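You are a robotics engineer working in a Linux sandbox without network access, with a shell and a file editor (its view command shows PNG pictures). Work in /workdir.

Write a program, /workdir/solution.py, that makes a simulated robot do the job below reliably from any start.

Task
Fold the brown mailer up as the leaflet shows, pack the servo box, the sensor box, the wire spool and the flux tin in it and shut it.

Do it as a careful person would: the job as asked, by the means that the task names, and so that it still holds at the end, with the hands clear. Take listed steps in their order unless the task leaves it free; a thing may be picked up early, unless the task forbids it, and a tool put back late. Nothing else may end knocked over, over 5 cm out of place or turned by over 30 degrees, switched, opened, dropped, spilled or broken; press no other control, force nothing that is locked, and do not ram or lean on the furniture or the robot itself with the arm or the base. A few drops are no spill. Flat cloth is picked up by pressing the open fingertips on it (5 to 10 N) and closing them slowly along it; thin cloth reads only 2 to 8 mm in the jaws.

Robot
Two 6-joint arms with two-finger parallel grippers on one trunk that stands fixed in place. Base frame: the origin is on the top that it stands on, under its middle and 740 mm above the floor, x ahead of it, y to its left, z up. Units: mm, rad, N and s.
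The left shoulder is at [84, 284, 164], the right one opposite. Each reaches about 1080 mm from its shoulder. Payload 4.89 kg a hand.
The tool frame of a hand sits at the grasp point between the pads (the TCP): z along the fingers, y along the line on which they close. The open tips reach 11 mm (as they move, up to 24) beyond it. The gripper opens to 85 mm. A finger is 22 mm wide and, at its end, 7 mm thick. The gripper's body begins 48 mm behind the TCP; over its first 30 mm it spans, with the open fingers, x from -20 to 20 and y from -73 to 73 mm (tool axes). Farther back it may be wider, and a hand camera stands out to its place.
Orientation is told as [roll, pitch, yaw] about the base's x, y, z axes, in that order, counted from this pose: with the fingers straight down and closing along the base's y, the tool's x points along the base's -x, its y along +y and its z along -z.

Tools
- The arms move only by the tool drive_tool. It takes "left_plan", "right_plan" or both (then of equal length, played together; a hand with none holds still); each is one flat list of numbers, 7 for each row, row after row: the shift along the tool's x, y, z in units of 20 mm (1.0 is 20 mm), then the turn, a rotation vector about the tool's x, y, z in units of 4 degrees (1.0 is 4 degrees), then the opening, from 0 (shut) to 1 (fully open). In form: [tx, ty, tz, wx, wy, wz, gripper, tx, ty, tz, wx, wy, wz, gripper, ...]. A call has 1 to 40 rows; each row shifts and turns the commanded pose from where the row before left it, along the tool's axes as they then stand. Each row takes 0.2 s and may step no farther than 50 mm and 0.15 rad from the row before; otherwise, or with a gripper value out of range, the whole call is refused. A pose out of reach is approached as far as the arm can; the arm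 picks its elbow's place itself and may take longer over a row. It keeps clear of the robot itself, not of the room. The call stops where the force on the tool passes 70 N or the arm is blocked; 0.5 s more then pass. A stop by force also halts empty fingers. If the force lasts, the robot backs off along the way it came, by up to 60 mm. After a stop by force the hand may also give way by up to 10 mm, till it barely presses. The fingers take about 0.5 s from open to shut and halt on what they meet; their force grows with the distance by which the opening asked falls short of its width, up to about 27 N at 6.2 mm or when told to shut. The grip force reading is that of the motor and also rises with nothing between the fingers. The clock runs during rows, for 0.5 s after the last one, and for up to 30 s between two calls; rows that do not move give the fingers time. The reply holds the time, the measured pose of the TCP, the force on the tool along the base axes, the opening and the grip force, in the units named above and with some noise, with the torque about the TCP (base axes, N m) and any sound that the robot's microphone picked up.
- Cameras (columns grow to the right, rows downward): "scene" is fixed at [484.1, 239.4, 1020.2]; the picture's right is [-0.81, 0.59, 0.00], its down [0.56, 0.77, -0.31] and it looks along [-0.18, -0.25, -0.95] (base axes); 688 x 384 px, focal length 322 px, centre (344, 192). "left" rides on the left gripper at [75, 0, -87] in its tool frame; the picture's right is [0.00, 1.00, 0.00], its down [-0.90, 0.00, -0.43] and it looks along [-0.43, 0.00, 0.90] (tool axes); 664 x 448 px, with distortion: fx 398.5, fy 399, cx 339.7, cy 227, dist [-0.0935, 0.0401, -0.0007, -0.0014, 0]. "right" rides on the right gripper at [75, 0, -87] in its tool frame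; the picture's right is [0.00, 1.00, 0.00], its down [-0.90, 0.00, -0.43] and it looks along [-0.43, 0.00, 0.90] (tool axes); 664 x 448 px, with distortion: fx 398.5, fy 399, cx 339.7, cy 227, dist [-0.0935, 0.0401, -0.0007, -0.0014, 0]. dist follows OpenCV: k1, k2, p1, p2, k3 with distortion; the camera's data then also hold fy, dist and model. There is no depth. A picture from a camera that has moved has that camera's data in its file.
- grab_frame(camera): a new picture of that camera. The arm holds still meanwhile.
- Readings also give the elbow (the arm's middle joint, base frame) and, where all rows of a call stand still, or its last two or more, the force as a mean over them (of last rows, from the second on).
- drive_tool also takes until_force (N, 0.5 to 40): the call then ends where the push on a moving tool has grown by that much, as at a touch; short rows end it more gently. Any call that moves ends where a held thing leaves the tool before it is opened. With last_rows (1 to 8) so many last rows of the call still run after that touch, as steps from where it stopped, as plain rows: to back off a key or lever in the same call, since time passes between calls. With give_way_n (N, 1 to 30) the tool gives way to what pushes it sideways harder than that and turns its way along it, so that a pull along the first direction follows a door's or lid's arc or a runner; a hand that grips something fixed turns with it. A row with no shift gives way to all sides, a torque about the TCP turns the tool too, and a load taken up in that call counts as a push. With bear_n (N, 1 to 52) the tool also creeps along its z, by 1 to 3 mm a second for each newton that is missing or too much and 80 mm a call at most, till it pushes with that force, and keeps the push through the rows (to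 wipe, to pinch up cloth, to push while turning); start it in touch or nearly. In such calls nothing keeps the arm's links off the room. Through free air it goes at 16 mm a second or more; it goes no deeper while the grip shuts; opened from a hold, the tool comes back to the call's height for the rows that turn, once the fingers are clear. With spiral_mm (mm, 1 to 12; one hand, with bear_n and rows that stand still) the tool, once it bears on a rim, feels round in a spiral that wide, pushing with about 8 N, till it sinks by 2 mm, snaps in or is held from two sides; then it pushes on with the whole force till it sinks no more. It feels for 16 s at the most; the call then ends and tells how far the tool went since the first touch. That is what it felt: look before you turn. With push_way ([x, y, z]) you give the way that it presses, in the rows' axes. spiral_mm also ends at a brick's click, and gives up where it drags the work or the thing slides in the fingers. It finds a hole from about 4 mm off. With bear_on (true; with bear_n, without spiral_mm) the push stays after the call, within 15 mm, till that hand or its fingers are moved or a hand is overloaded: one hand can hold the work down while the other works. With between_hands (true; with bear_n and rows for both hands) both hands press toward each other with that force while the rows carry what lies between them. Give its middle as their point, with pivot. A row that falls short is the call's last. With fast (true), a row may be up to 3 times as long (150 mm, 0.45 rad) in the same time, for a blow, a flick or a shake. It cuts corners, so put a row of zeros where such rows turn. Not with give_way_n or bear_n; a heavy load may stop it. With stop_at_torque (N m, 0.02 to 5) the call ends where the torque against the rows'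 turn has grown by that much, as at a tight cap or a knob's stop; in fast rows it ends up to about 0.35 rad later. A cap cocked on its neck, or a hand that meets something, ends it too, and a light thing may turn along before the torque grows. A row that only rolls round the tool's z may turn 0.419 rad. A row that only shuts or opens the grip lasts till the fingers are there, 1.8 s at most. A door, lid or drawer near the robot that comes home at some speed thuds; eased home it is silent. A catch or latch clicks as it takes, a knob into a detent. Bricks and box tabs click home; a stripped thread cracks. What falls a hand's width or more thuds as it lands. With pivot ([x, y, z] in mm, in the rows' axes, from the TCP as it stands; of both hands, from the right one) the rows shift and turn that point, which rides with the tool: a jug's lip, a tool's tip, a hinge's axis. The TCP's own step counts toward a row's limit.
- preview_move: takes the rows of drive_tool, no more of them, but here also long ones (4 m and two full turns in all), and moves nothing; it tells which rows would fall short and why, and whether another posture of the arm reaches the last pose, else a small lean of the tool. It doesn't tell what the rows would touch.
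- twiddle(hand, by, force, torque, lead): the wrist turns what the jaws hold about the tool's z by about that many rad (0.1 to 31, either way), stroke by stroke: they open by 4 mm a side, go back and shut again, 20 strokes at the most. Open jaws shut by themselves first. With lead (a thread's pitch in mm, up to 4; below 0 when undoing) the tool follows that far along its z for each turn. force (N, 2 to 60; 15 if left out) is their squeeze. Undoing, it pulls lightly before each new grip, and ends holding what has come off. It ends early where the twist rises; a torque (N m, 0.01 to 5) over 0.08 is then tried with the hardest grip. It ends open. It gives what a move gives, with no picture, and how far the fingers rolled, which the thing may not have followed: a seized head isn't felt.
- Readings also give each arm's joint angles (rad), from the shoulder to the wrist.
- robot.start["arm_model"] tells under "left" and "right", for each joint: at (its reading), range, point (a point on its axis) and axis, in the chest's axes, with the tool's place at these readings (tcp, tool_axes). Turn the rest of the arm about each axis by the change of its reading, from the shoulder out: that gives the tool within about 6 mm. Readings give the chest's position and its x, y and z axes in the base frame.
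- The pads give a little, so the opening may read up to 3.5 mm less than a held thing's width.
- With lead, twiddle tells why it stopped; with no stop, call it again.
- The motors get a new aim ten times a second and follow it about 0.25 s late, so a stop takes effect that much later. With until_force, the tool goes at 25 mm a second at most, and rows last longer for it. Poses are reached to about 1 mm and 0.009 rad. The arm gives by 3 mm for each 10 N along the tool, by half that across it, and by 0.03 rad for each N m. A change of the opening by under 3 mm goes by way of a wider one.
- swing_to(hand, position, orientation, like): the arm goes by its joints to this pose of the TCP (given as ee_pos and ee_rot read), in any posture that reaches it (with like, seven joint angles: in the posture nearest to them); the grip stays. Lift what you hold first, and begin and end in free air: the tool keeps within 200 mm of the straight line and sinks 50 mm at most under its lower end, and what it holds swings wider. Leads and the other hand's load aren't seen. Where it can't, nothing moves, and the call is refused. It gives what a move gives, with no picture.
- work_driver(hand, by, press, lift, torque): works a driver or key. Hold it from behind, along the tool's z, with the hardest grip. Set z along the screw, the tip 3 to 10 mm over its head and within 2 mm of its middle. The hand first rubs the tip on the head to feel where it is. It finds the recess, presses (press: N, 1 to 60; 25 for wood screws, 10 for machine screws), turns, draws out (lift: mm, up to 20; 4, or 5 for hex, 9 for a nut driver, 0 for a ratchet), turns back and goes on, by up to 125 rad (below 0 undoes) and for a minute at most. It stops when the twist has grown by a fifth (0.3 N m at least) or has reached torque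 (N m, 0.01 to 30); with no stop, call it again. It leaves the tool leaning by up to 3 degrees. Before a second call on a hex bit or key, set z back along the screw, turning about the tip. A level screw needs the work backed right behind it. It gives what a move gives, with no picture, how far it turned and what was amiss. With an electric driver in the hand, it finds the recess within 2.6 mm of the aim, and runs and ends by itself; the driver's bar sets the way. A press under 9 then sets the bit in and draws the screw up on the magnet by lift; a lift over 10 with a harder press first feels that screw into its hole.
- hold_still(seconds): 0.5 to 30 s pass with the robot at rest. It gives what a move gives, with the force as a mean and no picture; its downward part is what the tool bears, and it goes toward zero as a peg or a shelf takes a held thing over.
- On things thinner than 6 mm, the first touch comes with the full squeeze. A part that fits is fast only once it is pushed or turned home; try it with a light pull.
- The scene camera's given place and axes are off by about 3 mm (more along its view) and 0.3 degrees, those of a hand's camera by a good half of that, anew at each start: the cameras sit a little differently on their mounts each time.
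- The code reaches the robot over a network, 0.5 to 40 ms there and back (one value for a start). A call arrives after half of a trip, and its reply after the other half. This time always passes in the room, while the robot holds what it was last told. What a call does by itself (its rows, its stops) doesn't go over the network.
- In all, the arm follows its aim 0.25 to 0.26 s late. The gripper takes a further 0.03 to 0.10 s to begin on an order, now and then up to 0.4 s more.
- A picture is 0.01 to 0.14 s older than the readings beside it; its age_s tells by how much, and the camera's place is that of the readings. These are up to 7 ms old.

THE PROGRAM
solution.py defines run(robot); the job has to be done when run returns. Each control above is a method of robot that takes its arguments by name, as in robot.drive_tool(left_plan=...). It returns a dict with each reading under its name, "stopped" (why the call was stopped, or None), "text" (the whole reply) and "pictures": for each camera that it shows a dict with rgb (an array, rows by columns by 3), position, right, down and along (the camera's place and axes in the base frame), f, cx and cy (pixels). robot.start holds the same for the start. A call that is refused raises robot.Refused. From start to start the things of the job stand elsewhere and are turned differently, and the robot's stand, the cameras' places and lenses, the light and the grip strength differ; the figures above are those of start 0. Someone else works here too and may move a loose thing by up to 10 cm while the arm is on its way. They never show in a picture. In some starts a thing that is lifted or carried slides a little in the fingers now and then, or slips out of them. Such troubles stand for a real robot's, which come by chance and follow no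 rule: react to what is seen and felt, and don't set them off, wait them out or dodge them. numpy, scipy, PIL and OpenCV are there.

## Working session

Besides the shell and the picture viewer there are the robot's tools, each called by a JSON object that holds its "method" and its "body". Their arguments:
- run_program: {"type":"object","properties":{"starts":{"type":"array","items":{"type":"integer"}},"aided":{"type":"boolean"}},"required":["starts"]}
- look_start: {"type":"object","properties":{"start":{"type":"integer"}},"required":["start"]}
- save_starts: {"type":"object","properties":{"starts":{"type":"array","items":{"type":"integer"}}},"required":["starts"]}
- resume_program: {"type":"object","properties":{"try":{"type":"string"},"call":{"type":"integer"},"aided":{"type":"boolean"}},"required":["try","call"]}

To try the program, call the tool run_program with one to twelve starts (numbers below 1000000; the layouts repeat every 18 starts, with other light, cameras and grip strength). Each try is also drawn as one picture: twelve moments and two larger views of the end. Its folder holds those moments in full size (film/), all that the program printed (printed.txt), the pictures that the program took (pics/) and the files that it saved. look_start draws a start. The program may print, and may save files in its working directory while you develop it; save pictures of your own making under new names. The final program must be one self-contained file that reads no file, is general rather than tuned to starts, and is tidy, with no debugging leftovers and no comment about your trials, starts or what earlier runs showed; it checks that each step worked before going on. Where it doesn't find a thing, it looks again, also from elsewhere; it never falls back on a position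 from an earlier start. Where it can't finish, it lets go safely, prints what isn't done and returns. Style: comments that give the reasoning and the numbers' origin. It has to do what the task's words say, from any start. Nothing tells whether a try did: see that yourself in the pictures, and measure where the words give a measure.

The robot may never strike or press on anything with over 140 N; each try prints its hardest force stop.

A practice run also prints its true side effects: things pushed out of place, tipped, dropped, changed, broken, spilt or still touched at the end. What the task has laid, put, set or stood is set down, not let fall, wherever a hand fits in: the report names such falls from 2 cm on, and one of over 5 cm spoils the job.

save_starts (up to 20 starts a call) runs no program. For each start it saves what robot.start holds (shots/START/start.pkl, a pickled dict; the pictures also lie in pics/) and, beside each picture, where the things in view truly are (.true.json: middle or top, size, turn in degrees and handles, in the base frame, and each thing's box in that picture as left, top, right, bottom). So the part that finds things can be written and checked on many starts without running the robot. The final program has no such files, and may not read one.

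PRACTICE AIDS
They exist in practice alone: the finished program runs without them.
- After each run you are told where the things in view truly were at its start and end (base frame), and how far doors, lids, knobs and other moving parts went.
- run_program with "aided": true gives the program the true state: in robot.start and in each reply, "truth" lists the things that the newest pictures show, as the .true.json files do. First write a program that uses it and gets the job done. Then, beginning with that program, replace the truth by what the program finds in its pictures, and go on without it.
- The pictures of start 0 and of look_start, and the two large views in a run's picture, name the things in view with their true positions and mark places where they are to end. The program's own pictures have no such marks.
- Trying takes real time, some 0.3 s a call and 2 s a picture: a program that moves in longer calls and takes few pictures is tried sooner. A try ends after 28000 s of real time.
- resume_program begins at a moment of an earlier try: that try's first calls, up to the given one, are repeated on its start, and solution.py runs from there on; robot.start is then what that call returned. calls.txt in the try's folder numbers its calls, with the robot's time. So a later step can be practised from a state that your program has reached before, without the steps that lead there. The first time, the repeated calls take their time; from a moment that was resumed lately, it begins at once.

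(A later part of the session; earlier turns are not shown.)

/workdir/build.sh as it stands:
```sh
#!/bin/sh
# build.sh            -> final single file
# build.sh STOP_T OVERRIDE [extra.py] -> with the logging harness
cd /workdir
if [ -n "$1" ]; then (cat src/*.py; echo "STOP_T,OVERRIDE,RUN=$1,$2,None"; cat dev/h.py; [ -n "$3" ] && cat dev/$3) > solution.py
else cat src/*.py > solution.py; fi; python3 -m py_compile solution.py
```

{"method": "run_program", "body": {"starts": [56,65], "aided": true}}

```text
start 56: the program ran to its end; ended at 112 s after 51 calls; force stops 0; side effects: none; picture: runs/050_start56/film.png
truly, at the start (base frame, mm): brown mailer middle [323.0, -148.0, 2.0], turned 96.0 degrees; servo box middle [182.0, 310.0, 17.0], turned -95.0 degrees; brown mailer inside top [319.0, -149.0, 3.0], turned 96.0 degrees; sensor box middle [282.0, 203.0, 17.0], turned -105.0 degrees; wire spool middle [168.0, 221.0, 17.0], turned -99.0 degrees; flux tin middle [296.0, 292.0, 17.0], turned -79.0 degrees; brown mailer right front ear middle [395.0, -26.0, 2.0], turned to -0.0 degrees (shut 90.0, open 0.0); packing board middle [234.0, 256.0, 4.0], turned -99.0 degrees; brown mailer front wall middle [408.0, -140.0, 2.0], turned to -0.0 degrees (shut 90.0, open 0.0); brown mailer right outer wall middle [311.0, -26.0, 2.0], turned to -0.0 degrees (shut 90.0, open 0.0); brown mailer right wall top middle [308.0, 6.0, 2.0], turned to 0.0 degrees (shut 90.0, open 0.0); brown mailer right inner wall middle [305.0, 38.0, 2.0], turned to 0.0 degrees (shut 90.0, open 0.0); brown mailer right back ear middle [228.0, -42.0, 2.0], turned to 0.0 degrees (shut 90.0, open 0.0); brown mailer left front ear middle [418.0, -254.0, 2.0], turned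 to -0.0 degrees (shut 90.0, open 0.0); brown mailer back wall middle [238.0, -157.0, 2.0], turned to -0.0 degrees (shut 90.0, open 0.0); brown mailer left outer wall middle [335.0, -270.0, 2.0], turned to -0.0 degrees (shut 90.0, open 0.0)
truly, at the end (base frame, mm): brown mailer middle [323.0, -148.0, 2.0], turned 96.0 degrees; servo box middle [182.0, 310.0, 17.0], turned -95.0 degrees; brown mailer inside top [319.0, -148.0, 3.0], turned 96.0 degrees; wire spool middle [168.0, 221.0, 17.0], turned -99.0 degrees; flux tin middle [296.0, 292.0, 17.0], turned -79.0 degrees; brown mailer back wall middle [238.0, -156.0, 2.0], turned to 0.0 degrees (shut 90.0, open 0.0); brown mailer right back ear middle [228.0, -42.0, 2.0], turned to 0.0 degrees (shut 90.0, open 0.0); brown mailer right outer wall middle [311.0, -26.0, 2.0], turned to 0.0 degrees (shut 90.0, open 0.0); brown mailer front wall middle [405.0, -139.0, 14.0], turned to 25.6 degrees (shut 90.0, open 0.0); brown mailer right wall top middle [308.0, 6.0, 2.0], turned to -0.0 degrees (shut 90.0, open 0.0); brown mailer lid middle [154.0, -165.0, 2.0], turned to -0.0 degrees (shut 90.0, open 0.0); brown mailer right front ear middle [393.0, -25.0, 14.0], turned to 0.0 degrees (shut 90.0, open 0.0); brown mailer left back ear middle [251.0, -270.0, 2.0], turned to 0.0 degrees (shut 90.0, open 0.0); brown mailer left outer wall middle [335.0, -270.0, 2.0], turned to 0.0 degrees (shut 90.0, open 0.0); brown mailer right lid wing middle [143.0, -62.0, 2.0], turned to -0.0 degrees (shut 90.0, open 0.0); brown mailer right inner wall middle [304.0, 38.0, 2.0], turned to -0.0 degrees (shut 90.0, open 0.0)
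truly, parts that move: brown mailer right front ear turns from 90 (shut) to 0 (open) degrees: -0 at the start, -0 to -0 on the way, 0 at the end; brown mailer front wall turns from 90 (shut) to 0 (open) degrees: -0 at the start, -0 to 52.1 on the way, 25.6 at the end; brown mailer right outer wall turns from 90 (shut) to 0 (open) degrees: -0 at the start, -0 to -0 on the way, 0 at the end; brown mailer right wall top turns from 90 (shut) to 0 (open) degrees: 0 at the start, 0 to 0 on the way, -0 at the end; brown mailer right inner wall turns from 90 (shut) to 0 (open) degrees: 0 at the start, 0 to 0 on the way, -0 at the end; brown mailer right back ear turns from 90 (shut) to 0 (open) degrees: 0 at the start, 0 to 0 on the way, 0 at the end; brown mailer left front ear turns from 90 (shut) to 0 (open) degrees: -0 at the start, -0 to -0 on the way, -0 at the end; brown mailer back wall turns from 90 (shut) to 0 (open) degrees: -0 at the start, -0 to -0 on the way, 0 at the end

start 65: the program ran to its end; ended at 112 s after 57 calls; force stops 0; side effects: mailer lid is still touched; mailer flap is still touched; picture: runs/050_start65/film.png
truly, at the start (base frame, mm): brown mailer middle [126.0, 80.0, 2.0], turned -87.0 degrees; servo box middle [312.0, -266.0, 17.0], turned 170.0 degrees; brown mailer inside top [130.0, 81.0, 3.0], turned -87.0 degrees; sensor box middle [197.0, -355.0, 17.0], turned 160.0 degrees; wire spool middle [225.0, -244.0, 17.0], turned 166.0 degrees; flux tin middle [284.0, -377.0, 17.0], turned -174.0 degrees; mailer leaflet middle [528.0, 144.0, 133.0], turned -100.0 degrees; brown mailer right lid wing middle [301.0, -14.0, 2.0], turned to 0.0 degrees (shut 90.0, open 0.0); brown mailer tuck flap middle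 [375.0, 93.0, 2.0], turned to -0.0 degrees (shut 90.0, open 0.0); brown mailer lid middle [295.0, 89.0, 2.0], turned to -0.0 degrees (shut 90.0, open 0.0); packing board middle [254.0, -313.0, 4.0], turned 166.0 degrees; brown mailer right back ear middle [216.0, -30.0, 2.0], turned to 0.0 degrees (shut 90.0, open 0.0); brown mailer back wall middle [211.0, 85.0, 2.0], turned to -0.0 degrees (shut 90.0, open 0.0); brown mailer left lid wing middle [291.0, 192.0, 2.0], turned to 0.0 degrees (shut 90.0, open 0.0); brown mailer right wall top middle [134.0, -74.0, 2.0], turned to 0.0 degrees (shut 90.0, open 0.0); brown mailer right inner wall middle [135.0, -106.0, 2.0], turned to 0.0 degrees (shut 90.0, open 0.0)
truly, at the end (base frame, mm): brown mailer middle [82.0, 89.0, 2.0], turned -88.0 degrees; brown mailer inside top [86.0, 89.0, 3.0], turned -88.0 degrees; brown mailer lid middle [251.0, 96.0, 1.0], turned to 0.0 degrees (shut 90.0, open 0.0); brown mailer tuck flap middle [320.0, 99.0, 22.0], turned to 55.0 degrees (shut 90.0, open 0.0); brown mailer right lid wing middle [256.0, -7.0, 2.0], turned to 0.4 degrees (shut 90.0, open 0.0); brown mailer back wall middle [167.0, 93.0, 2.0], turned to -0.0 degrees (shut 90.0, open 0.0); brown mailer left lid wing middle [248.0, 199.0, 2.0], turned to 0.2 degrees (shut 90.0, open 0.0); brown mailer right back ear middle [171.0, -22.0, 2.0], turned to 0.1 degrees (shut 90.0, open 0.0); brown mailer left back ear middle [161.0, 207.0, 2.0], turned to 0.1 degrees (shut 90.0, open 0.0); mailer leaflet middle [528.0, 144.0, 133.0], turned -100.0 degrees; brown mailer right outer wall middle [87.0, -34.0, 2.0], turned to 0.0 degrees (shut 90.0, open 0.0); brown mailer left outer wall middle [76.0, 211.0, 2.0], turned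 to 0.0 degrees (shut 90.0, open 0.0); brown mailer right wall top middle [89.0, -66.0, 2.0], turned to 0.0 degrees (shut 90.0, open 0.0); brown mailer left wall top middle [75.0, 244.0, 2.0], turned to 0.0 degrees (shut 90.0, open 0.0); brown mailer right inner wall middle [90.0, -98.0, 2.0], turned to -0.0 degrees (shut 90.0, open 0.0); brown mailer front wall middle [-3.0, 85.0, 2.0], turned to 0.0 degrees (shut 90.0, open 0.0)
truly, parts that move: brown mailer right lid wing turns from 90 (shut) to 0 (open) degrees: 0 at the start, 0 to 0.4 on the way, 0.4 at the end; brown mailer tuck flap turns from 90 (shut) to 0 (open) degrees: -0 at the start, -0 to 55 on the way, 55 at the end; brown mailer lid turns from 90 (shut) to 0 (open) degrees: -0 at the start, -0 to -0 on the way, 0 at the end; brown mailer right back ear turns from 90 (shut) to 0 (open) degrees: 0 at the start, 0 to 0.1 on the way, 0.1 at the end; brown mailer back wall turns from 90 (shut) to 0 (open) degrees: -0 at the start, -0 to -0 on the way, -0 at the end; brown mailer left lid wing turns from 90 (shut) to 0 (open) degrees: 0 at the start, 0 to 0.2 on the way, 0.2 at the end; brown mailer right wall top turns from 90 (shut) to 0 (open) degrees: 0 at the start, 0 to 0 on the way, 0 at the end; brown mailer right inner wall turns from 90 (shut) to 0 (open) degrees: 0 at the start, 0 to 0 on the way, -0 at the end
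```

```bash
cd /workdir; cat runs/050_start56/log.txt | cut -c1-260; cat runs/050_start65/log.txt | cut -c1-260;  ./build.sh 4000 0
```

```text
[0 t0]     room True table [ 10. -70.] 0 leaflet [-165.7  -91.9] 88 [] board [240. 260.] 80 [(array([234., 256.]), -99.0)] blank [ 330. -145.   95.]
[7 t18]     room True table [  0. -70.] 0 leaflet [-166.2  -96. ] 93 [] board [240. 255.] 80 [(array([234., 256.]), -99.0)] blank [ 325. -145.   95.]
[10 t24]       judge [10] left match 0.99 stray 0.00 sig [1.1 1.9 0.4] [] 0.0s
[12 t32]       judge [12] left match 0.98 stray 0.01 sig [0.8 1.4 0.3] [] 0.0s
[15 t41]       judge [15] left match 0.95 stray 0.01 sig [0.9 1.7 0.4] [] 0.0s
[18 t51]       judge [18] right match 1.00 stray 0.01 sig [1.1 1.4 0.4] [] 0.0s
[20 t58]       judge [20] right match 1.00 stray 0.00 sig [0.7 1.1 0.2] [] 0.0s
[22 t65]       judge [22] right match 0.98 stray 0.01 sig [0.9 1.6 0.4] [] 0.0s
[22 t65]     mounts [-1.2 -1.1  2.9  0.6 -1.  -0.3] [-0.8  0.8 -0.6 -1.6 -0.3 -0.1]
[22 t65]     calibrated err [-0.6 -0.  -0.3]  
[22 t65]     things 0 scene flux [ 8.6  2.8  0.  -0.5]
[22 t65]     things 0 right
[22 t65]     things 0 left sens [-0.8  0.6  0.3 -0.5] flux [ 0.1  1.3  0.  -0.5]
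[22 t65]     things 2 left serv [ 2.3 -0.3  0.5  0. ] sens [ 2.5 -2.3  0.3 -0.5] wire [ 1.6 -2.4  0.   0. ] flux [ 2.5 -0.8  0.  -0.5]
[22 t65]     things 4 right
[22 t65]     things 6 right
[22 t65]     things 7 scene
[24 t68]     glance m0.98 s0.00 moved [-0.8 -0.2  0.1] err [-0.7  0.8 -0.3]  
[32 t78]     glance m0.79 s0.00 moved [0.9 0.8 0.1] err [-0.  -0.2 -0.2]  
[33 t78]   prepared left [  55.  -105.9   68.8] [   0.    0. -100.] hold (array([27., 28., 23.]), array([   0.,    0., -100.])) cpu 5 real 38 mem 245
[33 t78] start the front wall
[44 t100]       judge [44] left match 0.97 stray 0.00 sig [1.2 1.7 0.4] [3.3] 0.0s
[44 t100]     look err [-0.2 -0.4 -0.2] front=26(-1) 
[49 t110]     glance m1.00 s0.01 moved [-0.5  0.4  0. ] err [ 0.3  0.1 -0.2]  
[51 t112] ENOUGH
[51 t112] END cpu 5 real 57 1575 2
[0 t0]     room True table [340.  30.] 0 leaflet [525.1 138.5] -102 [(array([528., 144.]), -100.0)] board [ 250. -305.] 164 [(array([ 254., -313.]), 166.0)] blank [125.  80. -85.]
[7 t8]     room True table [340.  30.] 0 leaflet [524.9 140.7] -100 [(array([528., 144.]), -100.0)] board [ 250. -310.] 164 [(array([ 254., -313.]), 166.0)] blank [125.  80. -85.]
[9 t13]       judge [9] left match 0.97 stray 0.00 sig [1.  1.2 0.3] [] 0.0s
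[11 t20]       judge [11] left match 1.00 stray 0.00 sig [0.7 1.1 0.2] [] 0.0s
[13 t22]       judge [13] left match 1.00 stray 0.00 sig [0.8 1.2 0.3] [] 0.0s
[16 t32]       judge [16] right match 0.98 stray 0.00 sig [1.  1.2 0.3] [] 0.0s
[18 t37]       judge [18] right match 1.00 stray 0.00 sig [0.8 1.2 0.3] [] 0.0s
[20 t40]       judge [20] right match 0.99 stray 0.00 sig [0.8 1.1 0.2] [] 0.0s
[20 t40]     mounts [ 0.6  0.   0.5 -0.7  0.1  0.2] [-0.9  1.2 -0.2 -1.  -0.  -0.9]
[20 t40]     calibrated err [-0.2 -0.5 -0. ]  
[20 t40]     things 0 scene
[20 t40]     things 0 right serv [-2.2  0.6  0.1  0. ] flux [-3.8  0.1  0.  -0.5]
[20 t40]     things 0 left
[20 t40]     things 2 right serv [-1.1  0.9 -0.2  0. ] sens [-1.2  1.6 -0.1 -0.5] wire [-1.2  1.6  0.   0. ] flux [-2.1  0.6  0.  -0.5]
[20 t40]     things 4 left
[20 t40]     things 6 left sens [ 3.  -2.7 21.2 -0.5] wire [-0.2  0.   0.   0. ]
[20 t40]     things 7 scene
[20 t40]   slide left drag [125.5  80.2 -87. ] [ 69.5 108.2 -87. ] 5
[23 t54]     glance m1.00 s0.01 moved [ 0.9  0.3 -0.2] err [-0.5  0.3 -0.2]  
[34 t78]       judge [34] left match 1.00 stray 0.02 sig [0.8 1.1 0.2] [] 0.0s
[34 t78]     look err [ 0.  -0.4  0.2]  
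[36 t82]     glance m0.73 s0.25 moved [0. 0. 0.] err [ 0.  -0.4  0.2]  
[36 t82] (the mailer does not look as it did)
[38 t83]       judge [38] left match 1.00 stray 0.01 sig [0.8 1.2 0.2] [] 0.0s
[38 t83]     look err [ 0.2 -0.4  0.3]  
[40 t84]     glance m0.73 s0.25 moved [0. 0. 0.] err [ 0.2 -0.4  0.3]  
[48 t95]     glance m1.00 s0.00 moved [-0.6 -0.1  0. ] err [ 0.3 -0.9  0.3]  
[49 t95]   prepared left [-30.  266.7  67.7] [   0.    0. -100.] hold (array([ 12.9, 180. ,  25.4]), array([-64.3,   0. , -76.6])) cpu 12 real 57 mem 243
[49 t95] start the tuck flap
[57 t112] ENOUGH
[57 t112] END cpu 12 real 67 1567 2
```

{"method": "run_program", "body": {"starts": [73,64,83,69], "aided": true}}

```text
start 73: the program ran to its end; ended at 1294 s after 655 calls; force stops 0; side effects: none; picture: runs/051_start73/film.png
truly, at the start (base frame, mm): brown mailer middle [32.0, -217.0, 2.0], turned -38.0 degrees; servo box middle [443.0, -481.0, 17.0], turned 131.0 degrees; brown mailer inside top [34.0, -214.0, 3.0], turned -38.0 degrees; sensor box middle [297.0, -478.0, 17.0], turned 121.0 degrees; wire spool middle [389.0, -409.0, 17.0], turned 127.0 degrees; flux tin middle [351.0, -550.0, 17.0], turned 147.0 degrees; mailer leaflet middle [367.0, 54.0, 133.0], turned -42.0 degrees; packing board middle [368.0, -481.0, 4.0], turned 127.0 degrees; brown mailer right inner wall middle [178.0, -332.0, 2.0], turned to 0.0 degrees (shut 90.0, open 0.0); brown mailer right wall top middle [153.0, -313.0, 2.0], turned to 0.0 degrees (shut 90.0, open 0.0); brown mailer right back ear middle [174.0, -222.0, 2.0], turned to 0.0 degrees (shut 90.0, open 0.0); brown mailer right lid wing middle [218.0, -147.0, 2.0], turned to 0.0 degrees (shut 90.0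, open 0.0); brown mailer right outer wall middle [128.0, -293.0, 2.0], turned to -0.0 degrees (shut 90.0, open 0.0); brown mailer tuck flap middle [186.0, -21.0, 2.0], turned to -0.0 degrees (shut 90.0, open 0.0); brown mailer right front ear middle [70.0, -354.0, 2.0], turned to -0.0 degrees (shut 90.0, open 0.0); brown mailer lid middle [136.0, -84.0, 2.0], turned to -0.0 degrees (shut 90.0, open 0.0)
truly, at the end (base frame, mm): brown mailer left wall top middle [123.0, -143.0, 59.0], turned to 92.3 degrees (shut 90.0, open 0.0); brown mailer right wall top middle [300.0, -177.0, 60.0], turned to 90.7 degrees (shut 90.0, open 0.0); brown mailer left lid wing middle [132.0, -144.0, 36.0], turned to 92.1 degrees (shut 90.0, open 0.0); brown mailer left outer wall middle [120.0, -143.0, 31.0], turned to 89.5 degrees (shut 90.0, open 0.0); brown mailer left inner wall middle [127.0, -144.0, 31.0], turned to 87.0 degrees (shut 90.0, open 0.0); brown mailer lid middle [212.0, -159.0, 57.0], turned to 92.0 degrees (shut 90.0, open 0.0); brown mailer right lid wing middle [292.0, -175.0, 36.0], turned to 92.3 degrees (shut 90.0, open 0.0); brown mailer right outer wall middle [304.0, -178.0, 31.0], turned to 89.5 degrees (shut 90.0, open 0.0); brown mailer right inner wall middle [297.0, -177.0, 31.0], turned to 88.6 degrees (shut 90.0, open 0.0); brown mailer front wall middle [201.0, -216.0, 30.0], turned to 89.9 degrees (shut 90.0, open 0.0); mailer leaflet middle [373.0, 56.0, 133.0], turned -42.0 degrees; brown mailer tuck flap middle [202.0, -213.0, 29.0], turned to 87.4 degrees (shut 90.0, open 0.0); brown mailer back wall middle [222.0, -105.0, 31.0], turned to 90.4 degrees (shut 90.0, open 0.0)
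truly, parts that move: brown mailer right inner wall turns from 90 (shut) to 0 (open) degrees: 0 at the start, 0 to 110.3 on the way, 88.6 at the end; brown mailer right wall top turns from 90 (shut) to 0 (open) degrees: 0 at the start, 0 to 99 on the way, 90.7 at the end; brown mailer right back ear turns from 90 (shut) to 0 (open) degrees: 0 at the start, -5.5 to 146.8 on the way, 89.5 at the end; brown mailer right lid wing turns from 90 (shut) to 0 (open) degrees: 0 at the start, 0 to 156.8 on the way, 92.3 at the end; brown mailer right outer wall turns from 90 (shut) to 0 (open) degrees: -0 at the start, -0 to 90.4 on the way, 89.5 at the end; brown mailer tuck flap turns from 90 (shut) to 0 (open) degrees: -0 at the start, -0 to 115.9 on the way, 87.4 at the end; brown mailer right front ear turns from 90 (shut) to 0 (open) degrees: -0 at the start, -27.6 to 148.4 on the way, 89.5 at the end; brown mailer lid turns from 90 (shut) to 0 (open) degrees: -0 at the start, -40.9 to 92.1 on the way, 92 at the end

start 64: the program ran to its end; ended at 429 s after 252 calls; force stops 0; side effects: mailer on the floor; picture: runs/051_start64/film.png
truly, at the start (base frame, mm): brown mailer middle [21.0, -196.0, 2.0], turned -24.0 degrees; servo box middle [506.0, -485.0, 17.0], turned 91.0 degrees; brown mailer inside top [22.0, -192.0, 3.0], turned -24.0 degrees; sensor box middle [397.0, -389.0, 17.0], turned 81.0 degrees; wire spool middle [512.0, -395.0, 17.0], turned 87.0 degrees; flux tin middle [391.0, -479.0, 17.0], turned 107.0 degrees; mailer leaflet middle [341.0, 66.0, 133.0], turned -41.0 degrees; packing board middle [449.0, -437.0, 4.0], turned 87.0 degrees; brown mailer right inner wall middle [192.0, -271.0, 2.0], turned to 0.0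 degrees (shut 90.0, open 0.0); brown mailer right wall top middle [163.0, -258.0, 2.0], turned to 0.0 degrees (shut 90.0, open 0.0); brown mailer right front ear middle [92.0, -319.0, 2.0], turned to -0.0 degrees (shut 90.0, open 0.0); brown mailer right outer wall middle [133.0, -245.0, 2.0], turned to -0.0 degrees (shut 90.0, open 0.0); brown mailer right lid wing middle [184.0, -81.0, 2.0], turned to 0.0 degrees (shut 90.0, open 0.0); brown mailer right back ear middle [160.0, -165.0, 2.0], turned to 0.0 degrees (shut 90.0, open 0.0); brown mailer tuck flap middle [121.0, 33.0, 2.0], turned to -0.0 degrees (shut 90.0, open 0.0)
truly, at the end (base frame, mm): brown mailer middle [-142.0, -189.0, -738.0], turned -48.0 degrees; servo box middle [506.0, -485.0, 17.0], turned 91.0 degrees; sensor box middle [397.0, -389.0, 17.0], turned 81.0 degrees; wire spool middle [512.0, -395.0, 17.0], turned 87.0 degrees; flux tin middle [391.0, -479.0, 17.0], turned 107.0 degrees; mailer leaflet middle [191.0, -157.0, 133.0], turned -178.0 degrees
truly, parts that move: brown mailer right inner wall turns from 90 (shut) to 0 (open) degrees: 0 at the start, -0.1 to 0 on the way, -0 at the end; brown mailer right wall top turns from 90 (shut) to 0 (open) degrees: 0 at the start, -0.1 to 0 on the way, 0 at the end; brown mailer right front ear turns from 90 (shut) to 0 (open) degrees: -0 at the start, -0 to -0 on the way, 0 at the end; brown mailer right outer wall turns from 90 (shut) to 0 (open) degrees: -0 at the start, -0 to 0.1 on the way, -0 at the end; brown mailer right lid wing turns from 90 (shut) to 0 (open) degrees: 0 at the start, 0 to 1.1 on the way, 1.1 at the end; brown mailer right back ear turns from 90 (shut) to 0 (open) degrees: 0 at the start, -7.4 to 0.1 on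 the way, -0 at the end; brown mailer tuck flap turns from 90 (shut) to 0 (open) degrees: -0 at the start, -0 to 56.5 on the way, 16.7 at the end; brown mailer back wall turns from 90 (shut) to 0 (open) degrees: -0 at the start, -1.3 to 0.1 on the way, -1.3 at the end

start 83: the program ran to its end; ended at 1278 s after 626 calls; force stops 0; side effects: none; picture: runs/051_start83/film.png
truly, at the start (base frame, mm): brown mailer middle [126.0, 80.0, 2.0], turned -87.0 degrees; servo box middle [312.0, -266.0, 17.0], turned 170.0 degrees; brown mailer inside top [130.0, 81.0, 3.0], turned -87.0 degrees; wire spool middle [225.0, -244.0, 17.0], turned 166.0 degrees; flux tin middle [284.0, -377.0, 17.0], turned -174.0 degrees; mailer leaflet middle [528.0, 144.0, 133.0], turned -100.0 degrees; brown mailer tuck flap middle [375.0, 93.0, 2.0], turned to -0.0 degrees (shut 90.0, open 0.0); brown mailer right lid wing middle [301.0, -14.0, 2.0], turned to 0.0 degrees (shut 90.0, open 0.0); brown mailer lid middle [295.0, 89.0, 2.0], turned to -0.0 degrees (shut 90.0, open 0.0); brown mailer right back ear middle [216.0, -30.0, 2.0], turned to 0.0 degrees (shut 90.0, open 0.0); packing board middle [254.0, -313.0, 4.0], turned 166.0 degrees; brown mailer back wall middle [211.0, 85.0, 2.0], turned to -0.0 degrees (shut 90.0, open 0.0); brown mailer left lid wing middle [291.0, 192.0, 2.0], turned to 0.0 degrees (shut 90.0, open 0.0); brown mailer right wall top middle [134.0, -74.0, 2.0], turned to 0.0 degrees (shut 90.0, open 0.0); brown mailer right outer wall middle [132.0, -42.0, 2.0], turned to -0.0 degrees (shut 90.0, open 0.0); brown mailer right inner wall middle [135.0, -106.0, 2.0], turned to 0.0 degrees (shut 90.0, open 0.0)
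truly, at the end (base frame, mm): brown mailer middle [271.0, 65.0, 2.0], turned 133.0 degrees; brown mailer left wall top middle [333.0, 0.0, 59.0], turned to 92.1 degrees (shut 90.0, open 0.0); brown mailer lid middle [270.0, 64.0, 57.0], turned to 92.6 degrees (shut 90.0, open 0.0); brown mailer left lid wing middle [324.0, 7.0, 36.0], turned to 97.1 degrees (shut 90.0, open 0.0); brown mailer left inner wall middle [330.0, 3.0, 31.0], turned to 87.2 degrees (shut 90.0, open 0.0); brown mailer left outer wall middle [335.0, -3.0, 31.0], turned to 89.5 degrees (shut 90.0, open 0.0); brown mailer left back ear middle [310.0, -22.0, 29.0], turned to 89.5 degrees (shut 90.0, open 0.0); brown mailer right wall top middle [209.0, 131.0, 59.0], turned to 92.6 degrees (shut 90.0, open 0.0); brown mailer back wall middle [230.0, 27.0, 31.0], turned to 89.7 degrees (shut 90.0, open 0.0); brown mailer tuck flap middle [310.0, 102.0, 29.0], turned to 86.7 degrees (shut 90.0, open 0.0); brown mailer front wall middle [312.0, 104.0, 30.0], turned to 89.7 degrees (shut 90.0, open 0.0); brown mailer right lid wing middle [215.0, 122.0, 36.0], turned to 97.1 degrees (shut 90.0, open 0.0); brown mailer right outer wall middle [207.0, 134.0, 31.0], turned to 89.5 degrees (shut 90.0, open 0.0); brown mailer right inner wall middle [212.0, 128.0, 31.0], turned to 86.7 degrees (shut 90.0, open 0.0); mailer leaflet middle [528.0, 144.0, 133.0], turned -100.0 degrees; packing board middle [254.0, -313.0, 4.0], turned 166.0 degrees
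truly, parts that move: brown mailer tuck flap turns from 90 (shut) to 0 (open) degrees: -0 at the start, -0 to 114.6 on the way, 86.7 at the end; brown mailer right lid wing turns from 90 (shut) to 0 (open) degrees: 0 at the start, 0 to 164.5 on the way, 97.1 at the end; brown mailer lid turns from 90 (shut) to 0 (open) degrees: -0 at the start, -50.8 to 92.7 on the way, 92.6 at the end; brown mailer right back ear turns from 90 (shut) to 0 (open) degrees: 0 at the start, -8.4 to 149.8 on the way, 89.5 at the end; brown mailer back wall turns from 90 (shut) to 0 (open) degrees: -0 at the start, -0.1 to 138.9 on the way, 89.7 at the end; brown mailer left lid wing turns from 90 (shut) to 0 (open) degrees: 0 at the start, 0 to 163.3 on the way, 97.1 at the end; brown mailer right wall top turns from 90 (shut) to 0 (open) degrees: 0 at the start, -0.1 to 98.7 on the way, 92.6 at the end; brown mailer right outer wall turns from 90 (shut) to 0 (open) degrees: -0 at the start, -0 to 90.4 on the way, 89.5 at the end

start 69: the program ran to its end; ended at 1373 s after 660 calls; force stops 0; side effects: none; picture: runs/051_start69/film.png
truly, at the start (base frame, mm): brown mailer middle [32.0, -207.0, 2.0], turned -16.0 degrees; servo box middle [476.0, -533.0, 17.0], turned 152.0 degrees; brown mailer inside top [34.0, -203.0, 3.0], turned -16.0 degrees; sensor box middle [339.0, -583.0, 17.0], turned 142.0 degrees; wire spool middle [399.0, -485.0, 17.0], turned 148.0 degrees; flux tin middle [415.0, -631.0, 17.0], turned 168.0 degrees; mailer leaflet middle [352.0, 60.0, 133.0], turned -32.0 degrees; brown mailer right lid wing middle [178.0, -71.0, 2.0], turned to 0.0 degrees (shut 90.0, open 0.0); packing board middle [406.0, -560.0, 4.0], turned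 148.0 degrees; brown mailer right back ear middle [166.0, -157.0, 2.0], turned to 0.0 degrees (shut 90.0, open 0.0); brown mailer right inner wall middle [212.0, -258.0, 2.0], turned to 0.0 degrees (shut 90.0, open 0.0); brown mailer right wall top middle [181.0, -249.0, 2.0], turned to 0.0 degrees (shut 90.0, open 0.0); brown mailer right outer wall middle [150.0, -240.0, 2.0], turned to -0.0 degrees (shut 90.0, open 0.0)
truly, at the end (base frame, mm): brown mailer middle [342.0, -167.0, 2.0], turned -18.0 degrees; brown mailer right wall top middle [428.0, -195.0, 59.0], turned to 92.0 degrees (shut 90.0, open 0.0); brown mailer left wall top middle [256.0, -140.0, 59.0], turned to 93.5 degrees (shut 90.0, open 0.0); brown mailer right lid wing middle [420.0, -188.0, 36.0], turned to 93.6 degrees (shut 90.0, open 0.0); brown mailer right outer wall middle [431.0, -196.0, 31.0], turned to 89.5 degrees (shut 90.0, open 0.0); brown mailer right inner wall middle [424.0, -194.0, 31.0], turned to 87.3 degrees (shut 90.0, open 0.0); brown mailer right back ear middle [438.0, -164.0, 30.0], turned to 89.5 degrees (shut 90.0, open 0.0); brown mailer left lid wing middle [267.0, -139.0, 36.0], turned to 94.1 degrees (shut 90.0, open 0.0); brown mailer lid middle [343.0, -163.0, 57.0], turned to 94.9 degrees (shut 90.0, open 0.0); brown mailer left back ear middle [266.0, -109.0, 30.0], turned to 89.5 degrees (shut 90.0, open 0.0); brown mailer left outer wall middle [253.0, -139.0, 31.0], turned to 89.5 degrees (shut 90.0, open 0.0); brown mailer left inner wall middle [260.0, -141.0, 31.0], turned to 85.8 degrees (shut 90.0, open 0.0); brown mailer left front ear middle [247.0, -170.0, 30.0], turned to 89.5 degrees (shut 90.0, open 0.0); mailer leaflet middle [354.0, 69.0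, 133.0], turned -34.0 degrees; brown mailer front wall middle [325.0, -222.0, 30.0], turned to 89.1 degrees (shut 90.0, open 0.0); brown mailer tuck flap middle [326.0, -217.0, 29.0], turned to 84.2 degrees (shut 90.0, open 0.0)
truly, parts that move: brown mailer right lid wing turns from 90 (shut) to 0 (open) degrees: 0 at the start, 0 to 157.4 on the way, 93.6 at the end; brown mailer right back ear turns from 90 (shut) to 0 (open) degrees: 0 at the start, -8.2 to 149 on the way, 89.5 at the end; brown mailer right inner wall turns from 90 (shut) to 0 (open) degrees: 0 at the start, 0 to 108.2 on the way, 87.3 at the end; brown mailer right wall top turns from 90 (shut) to 0 (open) degrees: 0 at the start, 0 to 99 on the way, 92 at the end; brown mailer right outer wall turns from 90 (shut) to 0 (open) degrees: -0 at the start, -0 to 90.4 on the way, 89.5 at the end; brown mailer right front ear turns from 90 (shut) to 0 (open) degrees: -0 at the start, -27.3 to 150 on the way, 89.5 at the end; brown mailer back wall turns from 90 (shut) to 0 (open) degrees: -0 at the start, -0.1 to 138.8 on the way, 87.5 at the end; brown mailer front wall turns from 90 (shut) to 0 (open) degrees: 0 at the start, 0 to 146.1 on the way, 89.1 at the end
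```

```bash
cd /workdir; for d in runs/051_*; do echo == $d; grep "BAD\|\] (\|FAILED\|CRASH\|END\|Not \|FINAL\|might_be\|PREVIEW\|is folded" $d/log.txt | cut -c1-250; done
```

```text
== runs/051_start64
[80 t144] (the right hand met nothing to press on)
[100 t170] (the right hand met nothing to press on)
[121 t208] (the right hand met nothing to press on)
[141 t237] (the right hand met nothing to press on)
[153 t262]     LOOK FAILED the mailer cannot be made out
[153 t262] (the mailer cannot be made out)
[169 t293]     LOOK FAILED the mailer cannot be made out
[169 t293] (the mailer cannot be made out)
[186 t323]     LOOK FAILED the mailer cannot be made out
[186 t323] (the mailer cannot be made out)
[202 t344]     LOOK FAILED the mailer cannot be made out
[202 t344] (the mailer cannot be made out)
[219 t375]     LOOK FAILED the mailer cannot be made out
[219 t375] (the mailer cannot be made out)
[235 t400]     LOOK FAILED the mailer cannot be made out
[235 t400] (the mailer cannot be made out)
[252 t429]     LOOK FAILED the mailer cannot be made out
[252 t429] Not finished: the mailer cannot be made out.
[252 t429] Not packed: servo box, sensor box, wire spool, flux tin
[252 t429] END cpu 56 real 273 1647 2
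== runs/051_start69
[64 t132] (the mailer does not look as it did)
[121 t251] (the hands find no way to start the tuck flap)
[127 t262] (the left arm cannot make way)
[185 t389] (the mailer does not look as it did)
[274 t624] (the left arm fell short)
[306 t700] (the left arm fell short)
[645 t1357]     might_be [False False False] calls 2
[655 t1368]     might_be [False False False] calls 2
[659 t1373]     might_be [False False] calls 2
[660 t1373] FINAL front=89 back=87 lid=94 tuck=84 fe+=89 be+=89 w+=93 o+=89 t+=92 i+=87 fe-=89 be-=89 w-=94 o-=89 t-=93 i-=85
[660 t1373] The mailer is folded, packed and shut.
[660 t1373] END cpu 44 real 856 1656 2
== runs/051_start73
[39 t80] (the mailer does not look as it did)
[143 t269] (the mailer does not look as it did)
[170 t321] (the mailer does not look as it did)
[448 t917]   brought out [ 296.6 -478.8  120.3] [ 334.2 -471.3  147.3] ('right', (90, -15, 50), 70)
[450 t919] (the sensor box is gone)
[456 t926] (the sensor box is gone)
[640 t1276]     might_be [False False False] calls 2
[650 t1288]     might_be [False False False] calls 2
[654 t1294]     might_be [False False] calls 2
[655 t1294] FINAL front=89 back=90 lid=92 tuck=87 fe+=89 be+=89 w+=92 o+=89 t+=90 i+=88 fe-=89 be-=89 w-=92 o-=89 t-=92 i-=87
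[655 t1294] The mailer is folded, packed and shut.
[655 t1294] END cpu 47 real 834 1639 2
== runs/051_start83
[37 t84] (the mailer does not look as it did)
[100 t217]     look err [0.2 0.6 0.5] back=37(+6) lid=12(-11) tuck=40(+0) BAD
[105 t226]     glance m1.00 s0.00 moved [ 0.8 -0.3  0. ] err [-0.4  0.4  0.5] back=36(+6) lid=12(-11) BAD
[113 t235]     glance m0.69 s0.00 moved [ 1.6  0.2 -0.1] err [-0.6  2.1  0.3] back=36(+5) tuck=30(+11) BAD
[127 t285] (the mailer does not look as it did)
[129 t293]     look err [-0.7 -0.3  0.4] lid=-23(-7) tuck=23(+15) BAD
[131 t299]     glance m0.97 s0.11 moved [ 0.3 -0.7 -0.2] err [0.  0.  0.3] lid=-23(-7) tuck=23(+15) BAD
[145 t324]     look err [0.  0.1 0.3] back=71(+5) lid=-24(-7) tuck=23(+15) BAD
[148 t331]     glance m0.98 s0.01 moved [0.4 0.3 0.1] err [-0.3  0.5  0.3] back=71(+4) lid=-24(-7) tuck=23(+15) BAD
[177 t378]     glance m1.00 s0.00 moved [-0.7  0.5 -0.1] err [-0.   1.3 -0.1] lid=-24(-7) tuck=23(+15) BAD
[185 t389] (the mailer does not look as it did)
[192 t398]     look err [-0.4  1.1  0. ] lid=-24(-7) tuck=23(+15) BAD
[194 t400]     glance m1.00 s0.00 moved [-0.2 -0.   0.1] err [-0.4  0.9  0.1] lid=-24(-7) tuck=23(+15) BAD
[217 t445]     glance m0.99 s0.01 moved [-0.9  0.5 -0.3] err [ 0.4 -0.6 -0.4] lid=-24(-6) tuck=24(+15) BAD
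[250 t534]     glance m0.87 s0.00 moved [-1.8  0.6 -0.1] err [ 0.  -0.7 -0.2] lid=-24(-6) tuck=24(+14) BAD
[295 t644]     glance m1.00 s0.00 moved [1.  0.8 0.2] err [ 0.3  0.5 -0.1] lid=-25(-5) tuck=24(+14) BAD
[337 t723]     look err [-0.8 -0.8  0.3] back=86(+2) lid=-25(-7) tuck=24(+14) o-=90(+0) t-=90(+0) i-=90(+0) BAD
[351 t752]     glance m1.00 s0.00 moved [0.1 2.7 0.1] err [-1.8 -0.  -0.5] lid=-25(-7) tuck=24(+14) BAD
[396 t845]     look err [ 0.7  0.1 -0.1] back=86(+1) lid=-25(-7) tuck=24(+15) o+=90(+0) t+=90(+0) i+=90(+0) BAD
[429 t906]   brought out [ 199.  -354.   -21.3] [ 207.  -307.5  -22.5] ('right', (-90, -45, 50), 70)
[439 t926]     glance m1.00 s0.00 moved [-1.9  1.  -0. ] err [-0.2 -1.4 -0.3] lid=-25(-7) tuck=24(+15) BAD
[457 t955]     glance m1.00 s0.00 moved [ 0.1 -0.   0. ] err [-0.2 -1.3 -0.3] lid=-25(-7) tuck=24(+15) BAD
[466 t970] (the flux tin is gone)
[468 t973]     look err [0.5 0.4 0.4] lid=-25(-6) tuck=24(+15) BAD
[480 t997]     glance m0.92 s0.00 moved [-0.6  0.1 -0. ] err [ 0.6 -0.2  0.3] lid=-25(-7) tuck=24(+15) BAD
[491 t1011]     glance m0.99 s0.00 moved [0.4 1.4 0. ] err [-0.8 -0.3  0.4] lid=-25(-7) tuck=24(+15) BAD
[611 t1258]     might_be [False False False] calls 2
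[621 t1270]     might_be [False False False] calls 2
[625 t1278]     might_be [False False] calls 2
[626 t1278] FINAL front=89 back=89 lid=92 tuck=86 fe+=89 be+=89 w+=97 o+=89 t+=92 i+=86 fe-=89 be-=89 w-=97 o-=89 t-=92 i-=87
[626 t1278] The mailer is folded, packed and shut.
[626 t1278] END cpu 42 real 785 1630 2
```

```bash
cd /workdir; cut -c1-240 runs/051_start64/log.txt | head -70; grep -h "leaflet" runs/051_start64/printed.txt | head
```

```text
[0 t0]     room True table [ 190. -120.] 44 leaflet [353.6  68.1] -46 [(array([341.,  66.]), -41.0)] board [ 450. -435.] 88 [(array([ 449., -437.]), 87.0)] blank [  15. -195.  -25.]
[7 t17]     room True table [ 200. -110.] 47 leaflet [344.8  60.1] -41 [(array([341.,  66.]), -41.0)] board [ 450. -435.] 88 [(array([ 449., -437.]), 87.0)] blank [  15. -195.  -25.]
[11 t27]       judge [10] left match 0.93 stray 0.02 sig [1.3 1.  0.3] [] 0.7s
[14 t33]       judge [13] left match 0.07 stray 0.37 sig [14.8  9.7  5. ] [] 0.6s
[17 t35]       judge [16] left match 0.07 stray 0.38 sig [14.8  9.7  5. ] [] 0.7s
[22 t51]       judge [21] right match 0.70 stray 0.06 sig [2.4 2.2 0.8] [] 0.5s
[24 t57]       judge [24] right match 0.93 stray 0.00 sig [1.2 0.8 0.3] [] 0.0s
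[27 t63]       judge [26] right match 0.80 stray 0.03 sig [1.9 1.2 0.4] [] 0.5s
[27 t63]     mounts [0. 0. 0. 0. 0. 0.] [-0.4 -1.3  2.5  0.6 -0.6  0.2]
[27 t63]     calibrated err [-0.8 -0.7 -0.1]  
[27 t63]     things 0 scene
[27 t63]     things 0 right serv [-2.4  0.2 -1.   0. ] wire [1.5 0.6 0.  0. ] flux [ 1.1  0.9  0.  -0.5]
[27 t63]     things 0 left
[27 t63]     things 2 right serv [-1.2 -1.5 -1.   0. ] sens [-1.2 -1.8  0.  -0.5] wire [-1.7 -2.6  0.   0. ] flux [-0.9 -0.9  0.  -0.5]
[27 t63]     things 4 right
[27 t63]     things 6 right
[27 t63]     things 7 scene
[29 t69]     glance m0.97 s0.00 moved [-0.2 -0.1  0.1] err [-0.9 -0.8 -0.1]  
[37 t83]     glance m1.00 s0.00 moved [-0.9 -1.1  0.2] err [-1.7 -1.3  0.1]  
[38 t83]   prepared left [-39.7 266.7  67.6] [ 40.7  -0.  -91.4] hold (array([  5.2, 180. ,  25.2]), array([-25.9,   0. , -96.6])) cpu 9 real 49 mem 229
[38 t83] start the tuck flap
[49 t106]       judge [49] left match 0.91 stray 0.02 sig [1.6 1.  0.4] [7.5] 0.0s
[51 t108]       judge [49, 51] left match 0.86 stray 0.02 sig [1.2 0.9 0.3] [4.8] 0.0s
[51 t108]     look err [ 1.6 -0.7  0.2] tuck=28(-1) 
[51 t108]   slide right drag [-282.8 -236.3  -22.8] [-212.8  -82.3  -22.8] 12
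[57 t117]     glance m1.00 s0.01 moved [-0.1  1.4  0. ] err [ 1.3 -0.4  0.3]  
[80 t144] (the right hand met nothing to press on)
[84 t149]       judge [84] right match 0.89 stray 0.04 sig [1.1 0.9 0.2] [] 0.0s
[84 t149]     look err [-0.3  0.4  0.4]  
[84 t149]   slide right drag [-285.1 -235.5  -23.6] [-313.1  -39.5  -23.6] 15
[86 t152]     glance m1.00 s0.00 moved [ 0.1 -0.2  0.1] err [-0.1  0.2  0.5]  
[100 t170] (the right hand met nothing to press on)
[105 t185]       judge [105] right match 1.00 stray 0.00 sig [1.3 1.  0.3] [] 0.0s
[105 t185]     look err [-0.5 -0.2 -0.3]  
[105 t185]   slide right drag [-285.5 -236.   -23.3] [-299.5 -152.   -23.3] 7
[107 t190]     glance m1.00 s0.00 moved [0.7 0.2 0. ] err [ 0.   0.3 -0.3]  
[121 t208] (the right hand met nothing to press on)
[125 t213]       judge [125] right match 1.00 stray 0.00 sig [1.1 0.8 0.2] [] 0.0s
[125 t213]     look err [ 0.2  0.3 -0.4]  
[125 t213]   slide right drag [-284.7 -235.8  -23.4] [ -88.7 -179.8  -23.4] 17
[127 t219]     glance m1.00 s0.00 moved [-0.1 -0.3 -0. ] err [ 0.2 -0.1 -0.4]  
[141 t237] (the right hand met nothing to press on)
[147 t250]       judge [146] right match 0.76 stray 0.01 sig [10. 10.  4.] [] 2.2s
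[150 t258]       judge [146, 149] right match 0.04 stray 0.93 sig [8.  8.  3.2] [] 1.3s
[153 t262]       judge [146, 149, 152] right match 1.00 stray 0.00 sig [10. 10.  4.] [] 4.5s
[153 t262]     LOOK FAILED the mailer cannot be made out
[153 t262] (the mailer cannot be made out)
[163 t289]       judge [162] right match 1.00 stray 0.00 sig [10. 10.  4.] [] 0.7s
[166 t291]       judge [162, 165] right match 1.00 stray 0.00 sig [10. 10.  4.] [] 1.0s
[169 t293]       judge [162, 165, 168] right match 1.00 stray 0.00 sig [10. 10.  4.] [] 1.3s
[169 t293]     LOOK FAILED the mailer cannot be made out
[169 t293] (the mailer cannot be made out)
[180 t316]       judge [179] right match 1.00 stray 0.00 sig [10. 10.  4.] [] 0.5s
[183 t321]       judge [179, 182] right match 0.75 stray 0.00 sig [10. 10.  4.] [] 0.7s
[186 t323]       judge [179, 182, 185] right match 0.75 stray 0.00 sig [10. 10.  4.] [] 0.9s
[186 t323]     LOOK FAILED the mailer cannot be made out
[186 t323] (the mailer cannot be made out)
[196 t340]       judge [195] right match 0.43 stray 0.04 sig [8.  8.  3.2] [] 0.6s
[199 t342]       judge [195, 198] right match 0.28 stray 0.06 sig [8.  8.  3.2] [] 0.9s
[202 t344]       judge [195, 198, 201] right match 0.20 stray 0.09 sig [8.  8.  3.2] [] 1.2s
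[202 t344]     LOOK FAILED the mailer cannot be made out
[202 t344] (the mailer cannot be made out)
[213 t369]       judge [212] right match 0.44 stray 0.09 sig [8.  8.  3.2] [] 0.5s
[216 t371]       judge [212, 215] right match 1.00 stray 0.00 sig [10. 10.  4.] [] 0.8s
[219 t375]       judge [212, 215, 218] right match 0.28 stray 0.16 sig [8.  8.  3.2] [] 1.2s
[219 t375]     LOOK FAILED the mailer cannot be made out
[219 t375] (the mailer cannot be made out)
[229 t396]       judge [228] right match 0.51 stray 0.09 sig [8.  8.  3.2] [] 0.6s
[232 t398]       judge [228, 231] right match 0.35 stray 0.16 sig [8.  8.  3.2] [] 0.8s
[235 t400]       judge [228, 231, 234] right match 0.26 stray 0.22 sig [8.  8.  3.2] [] 1.2s
```

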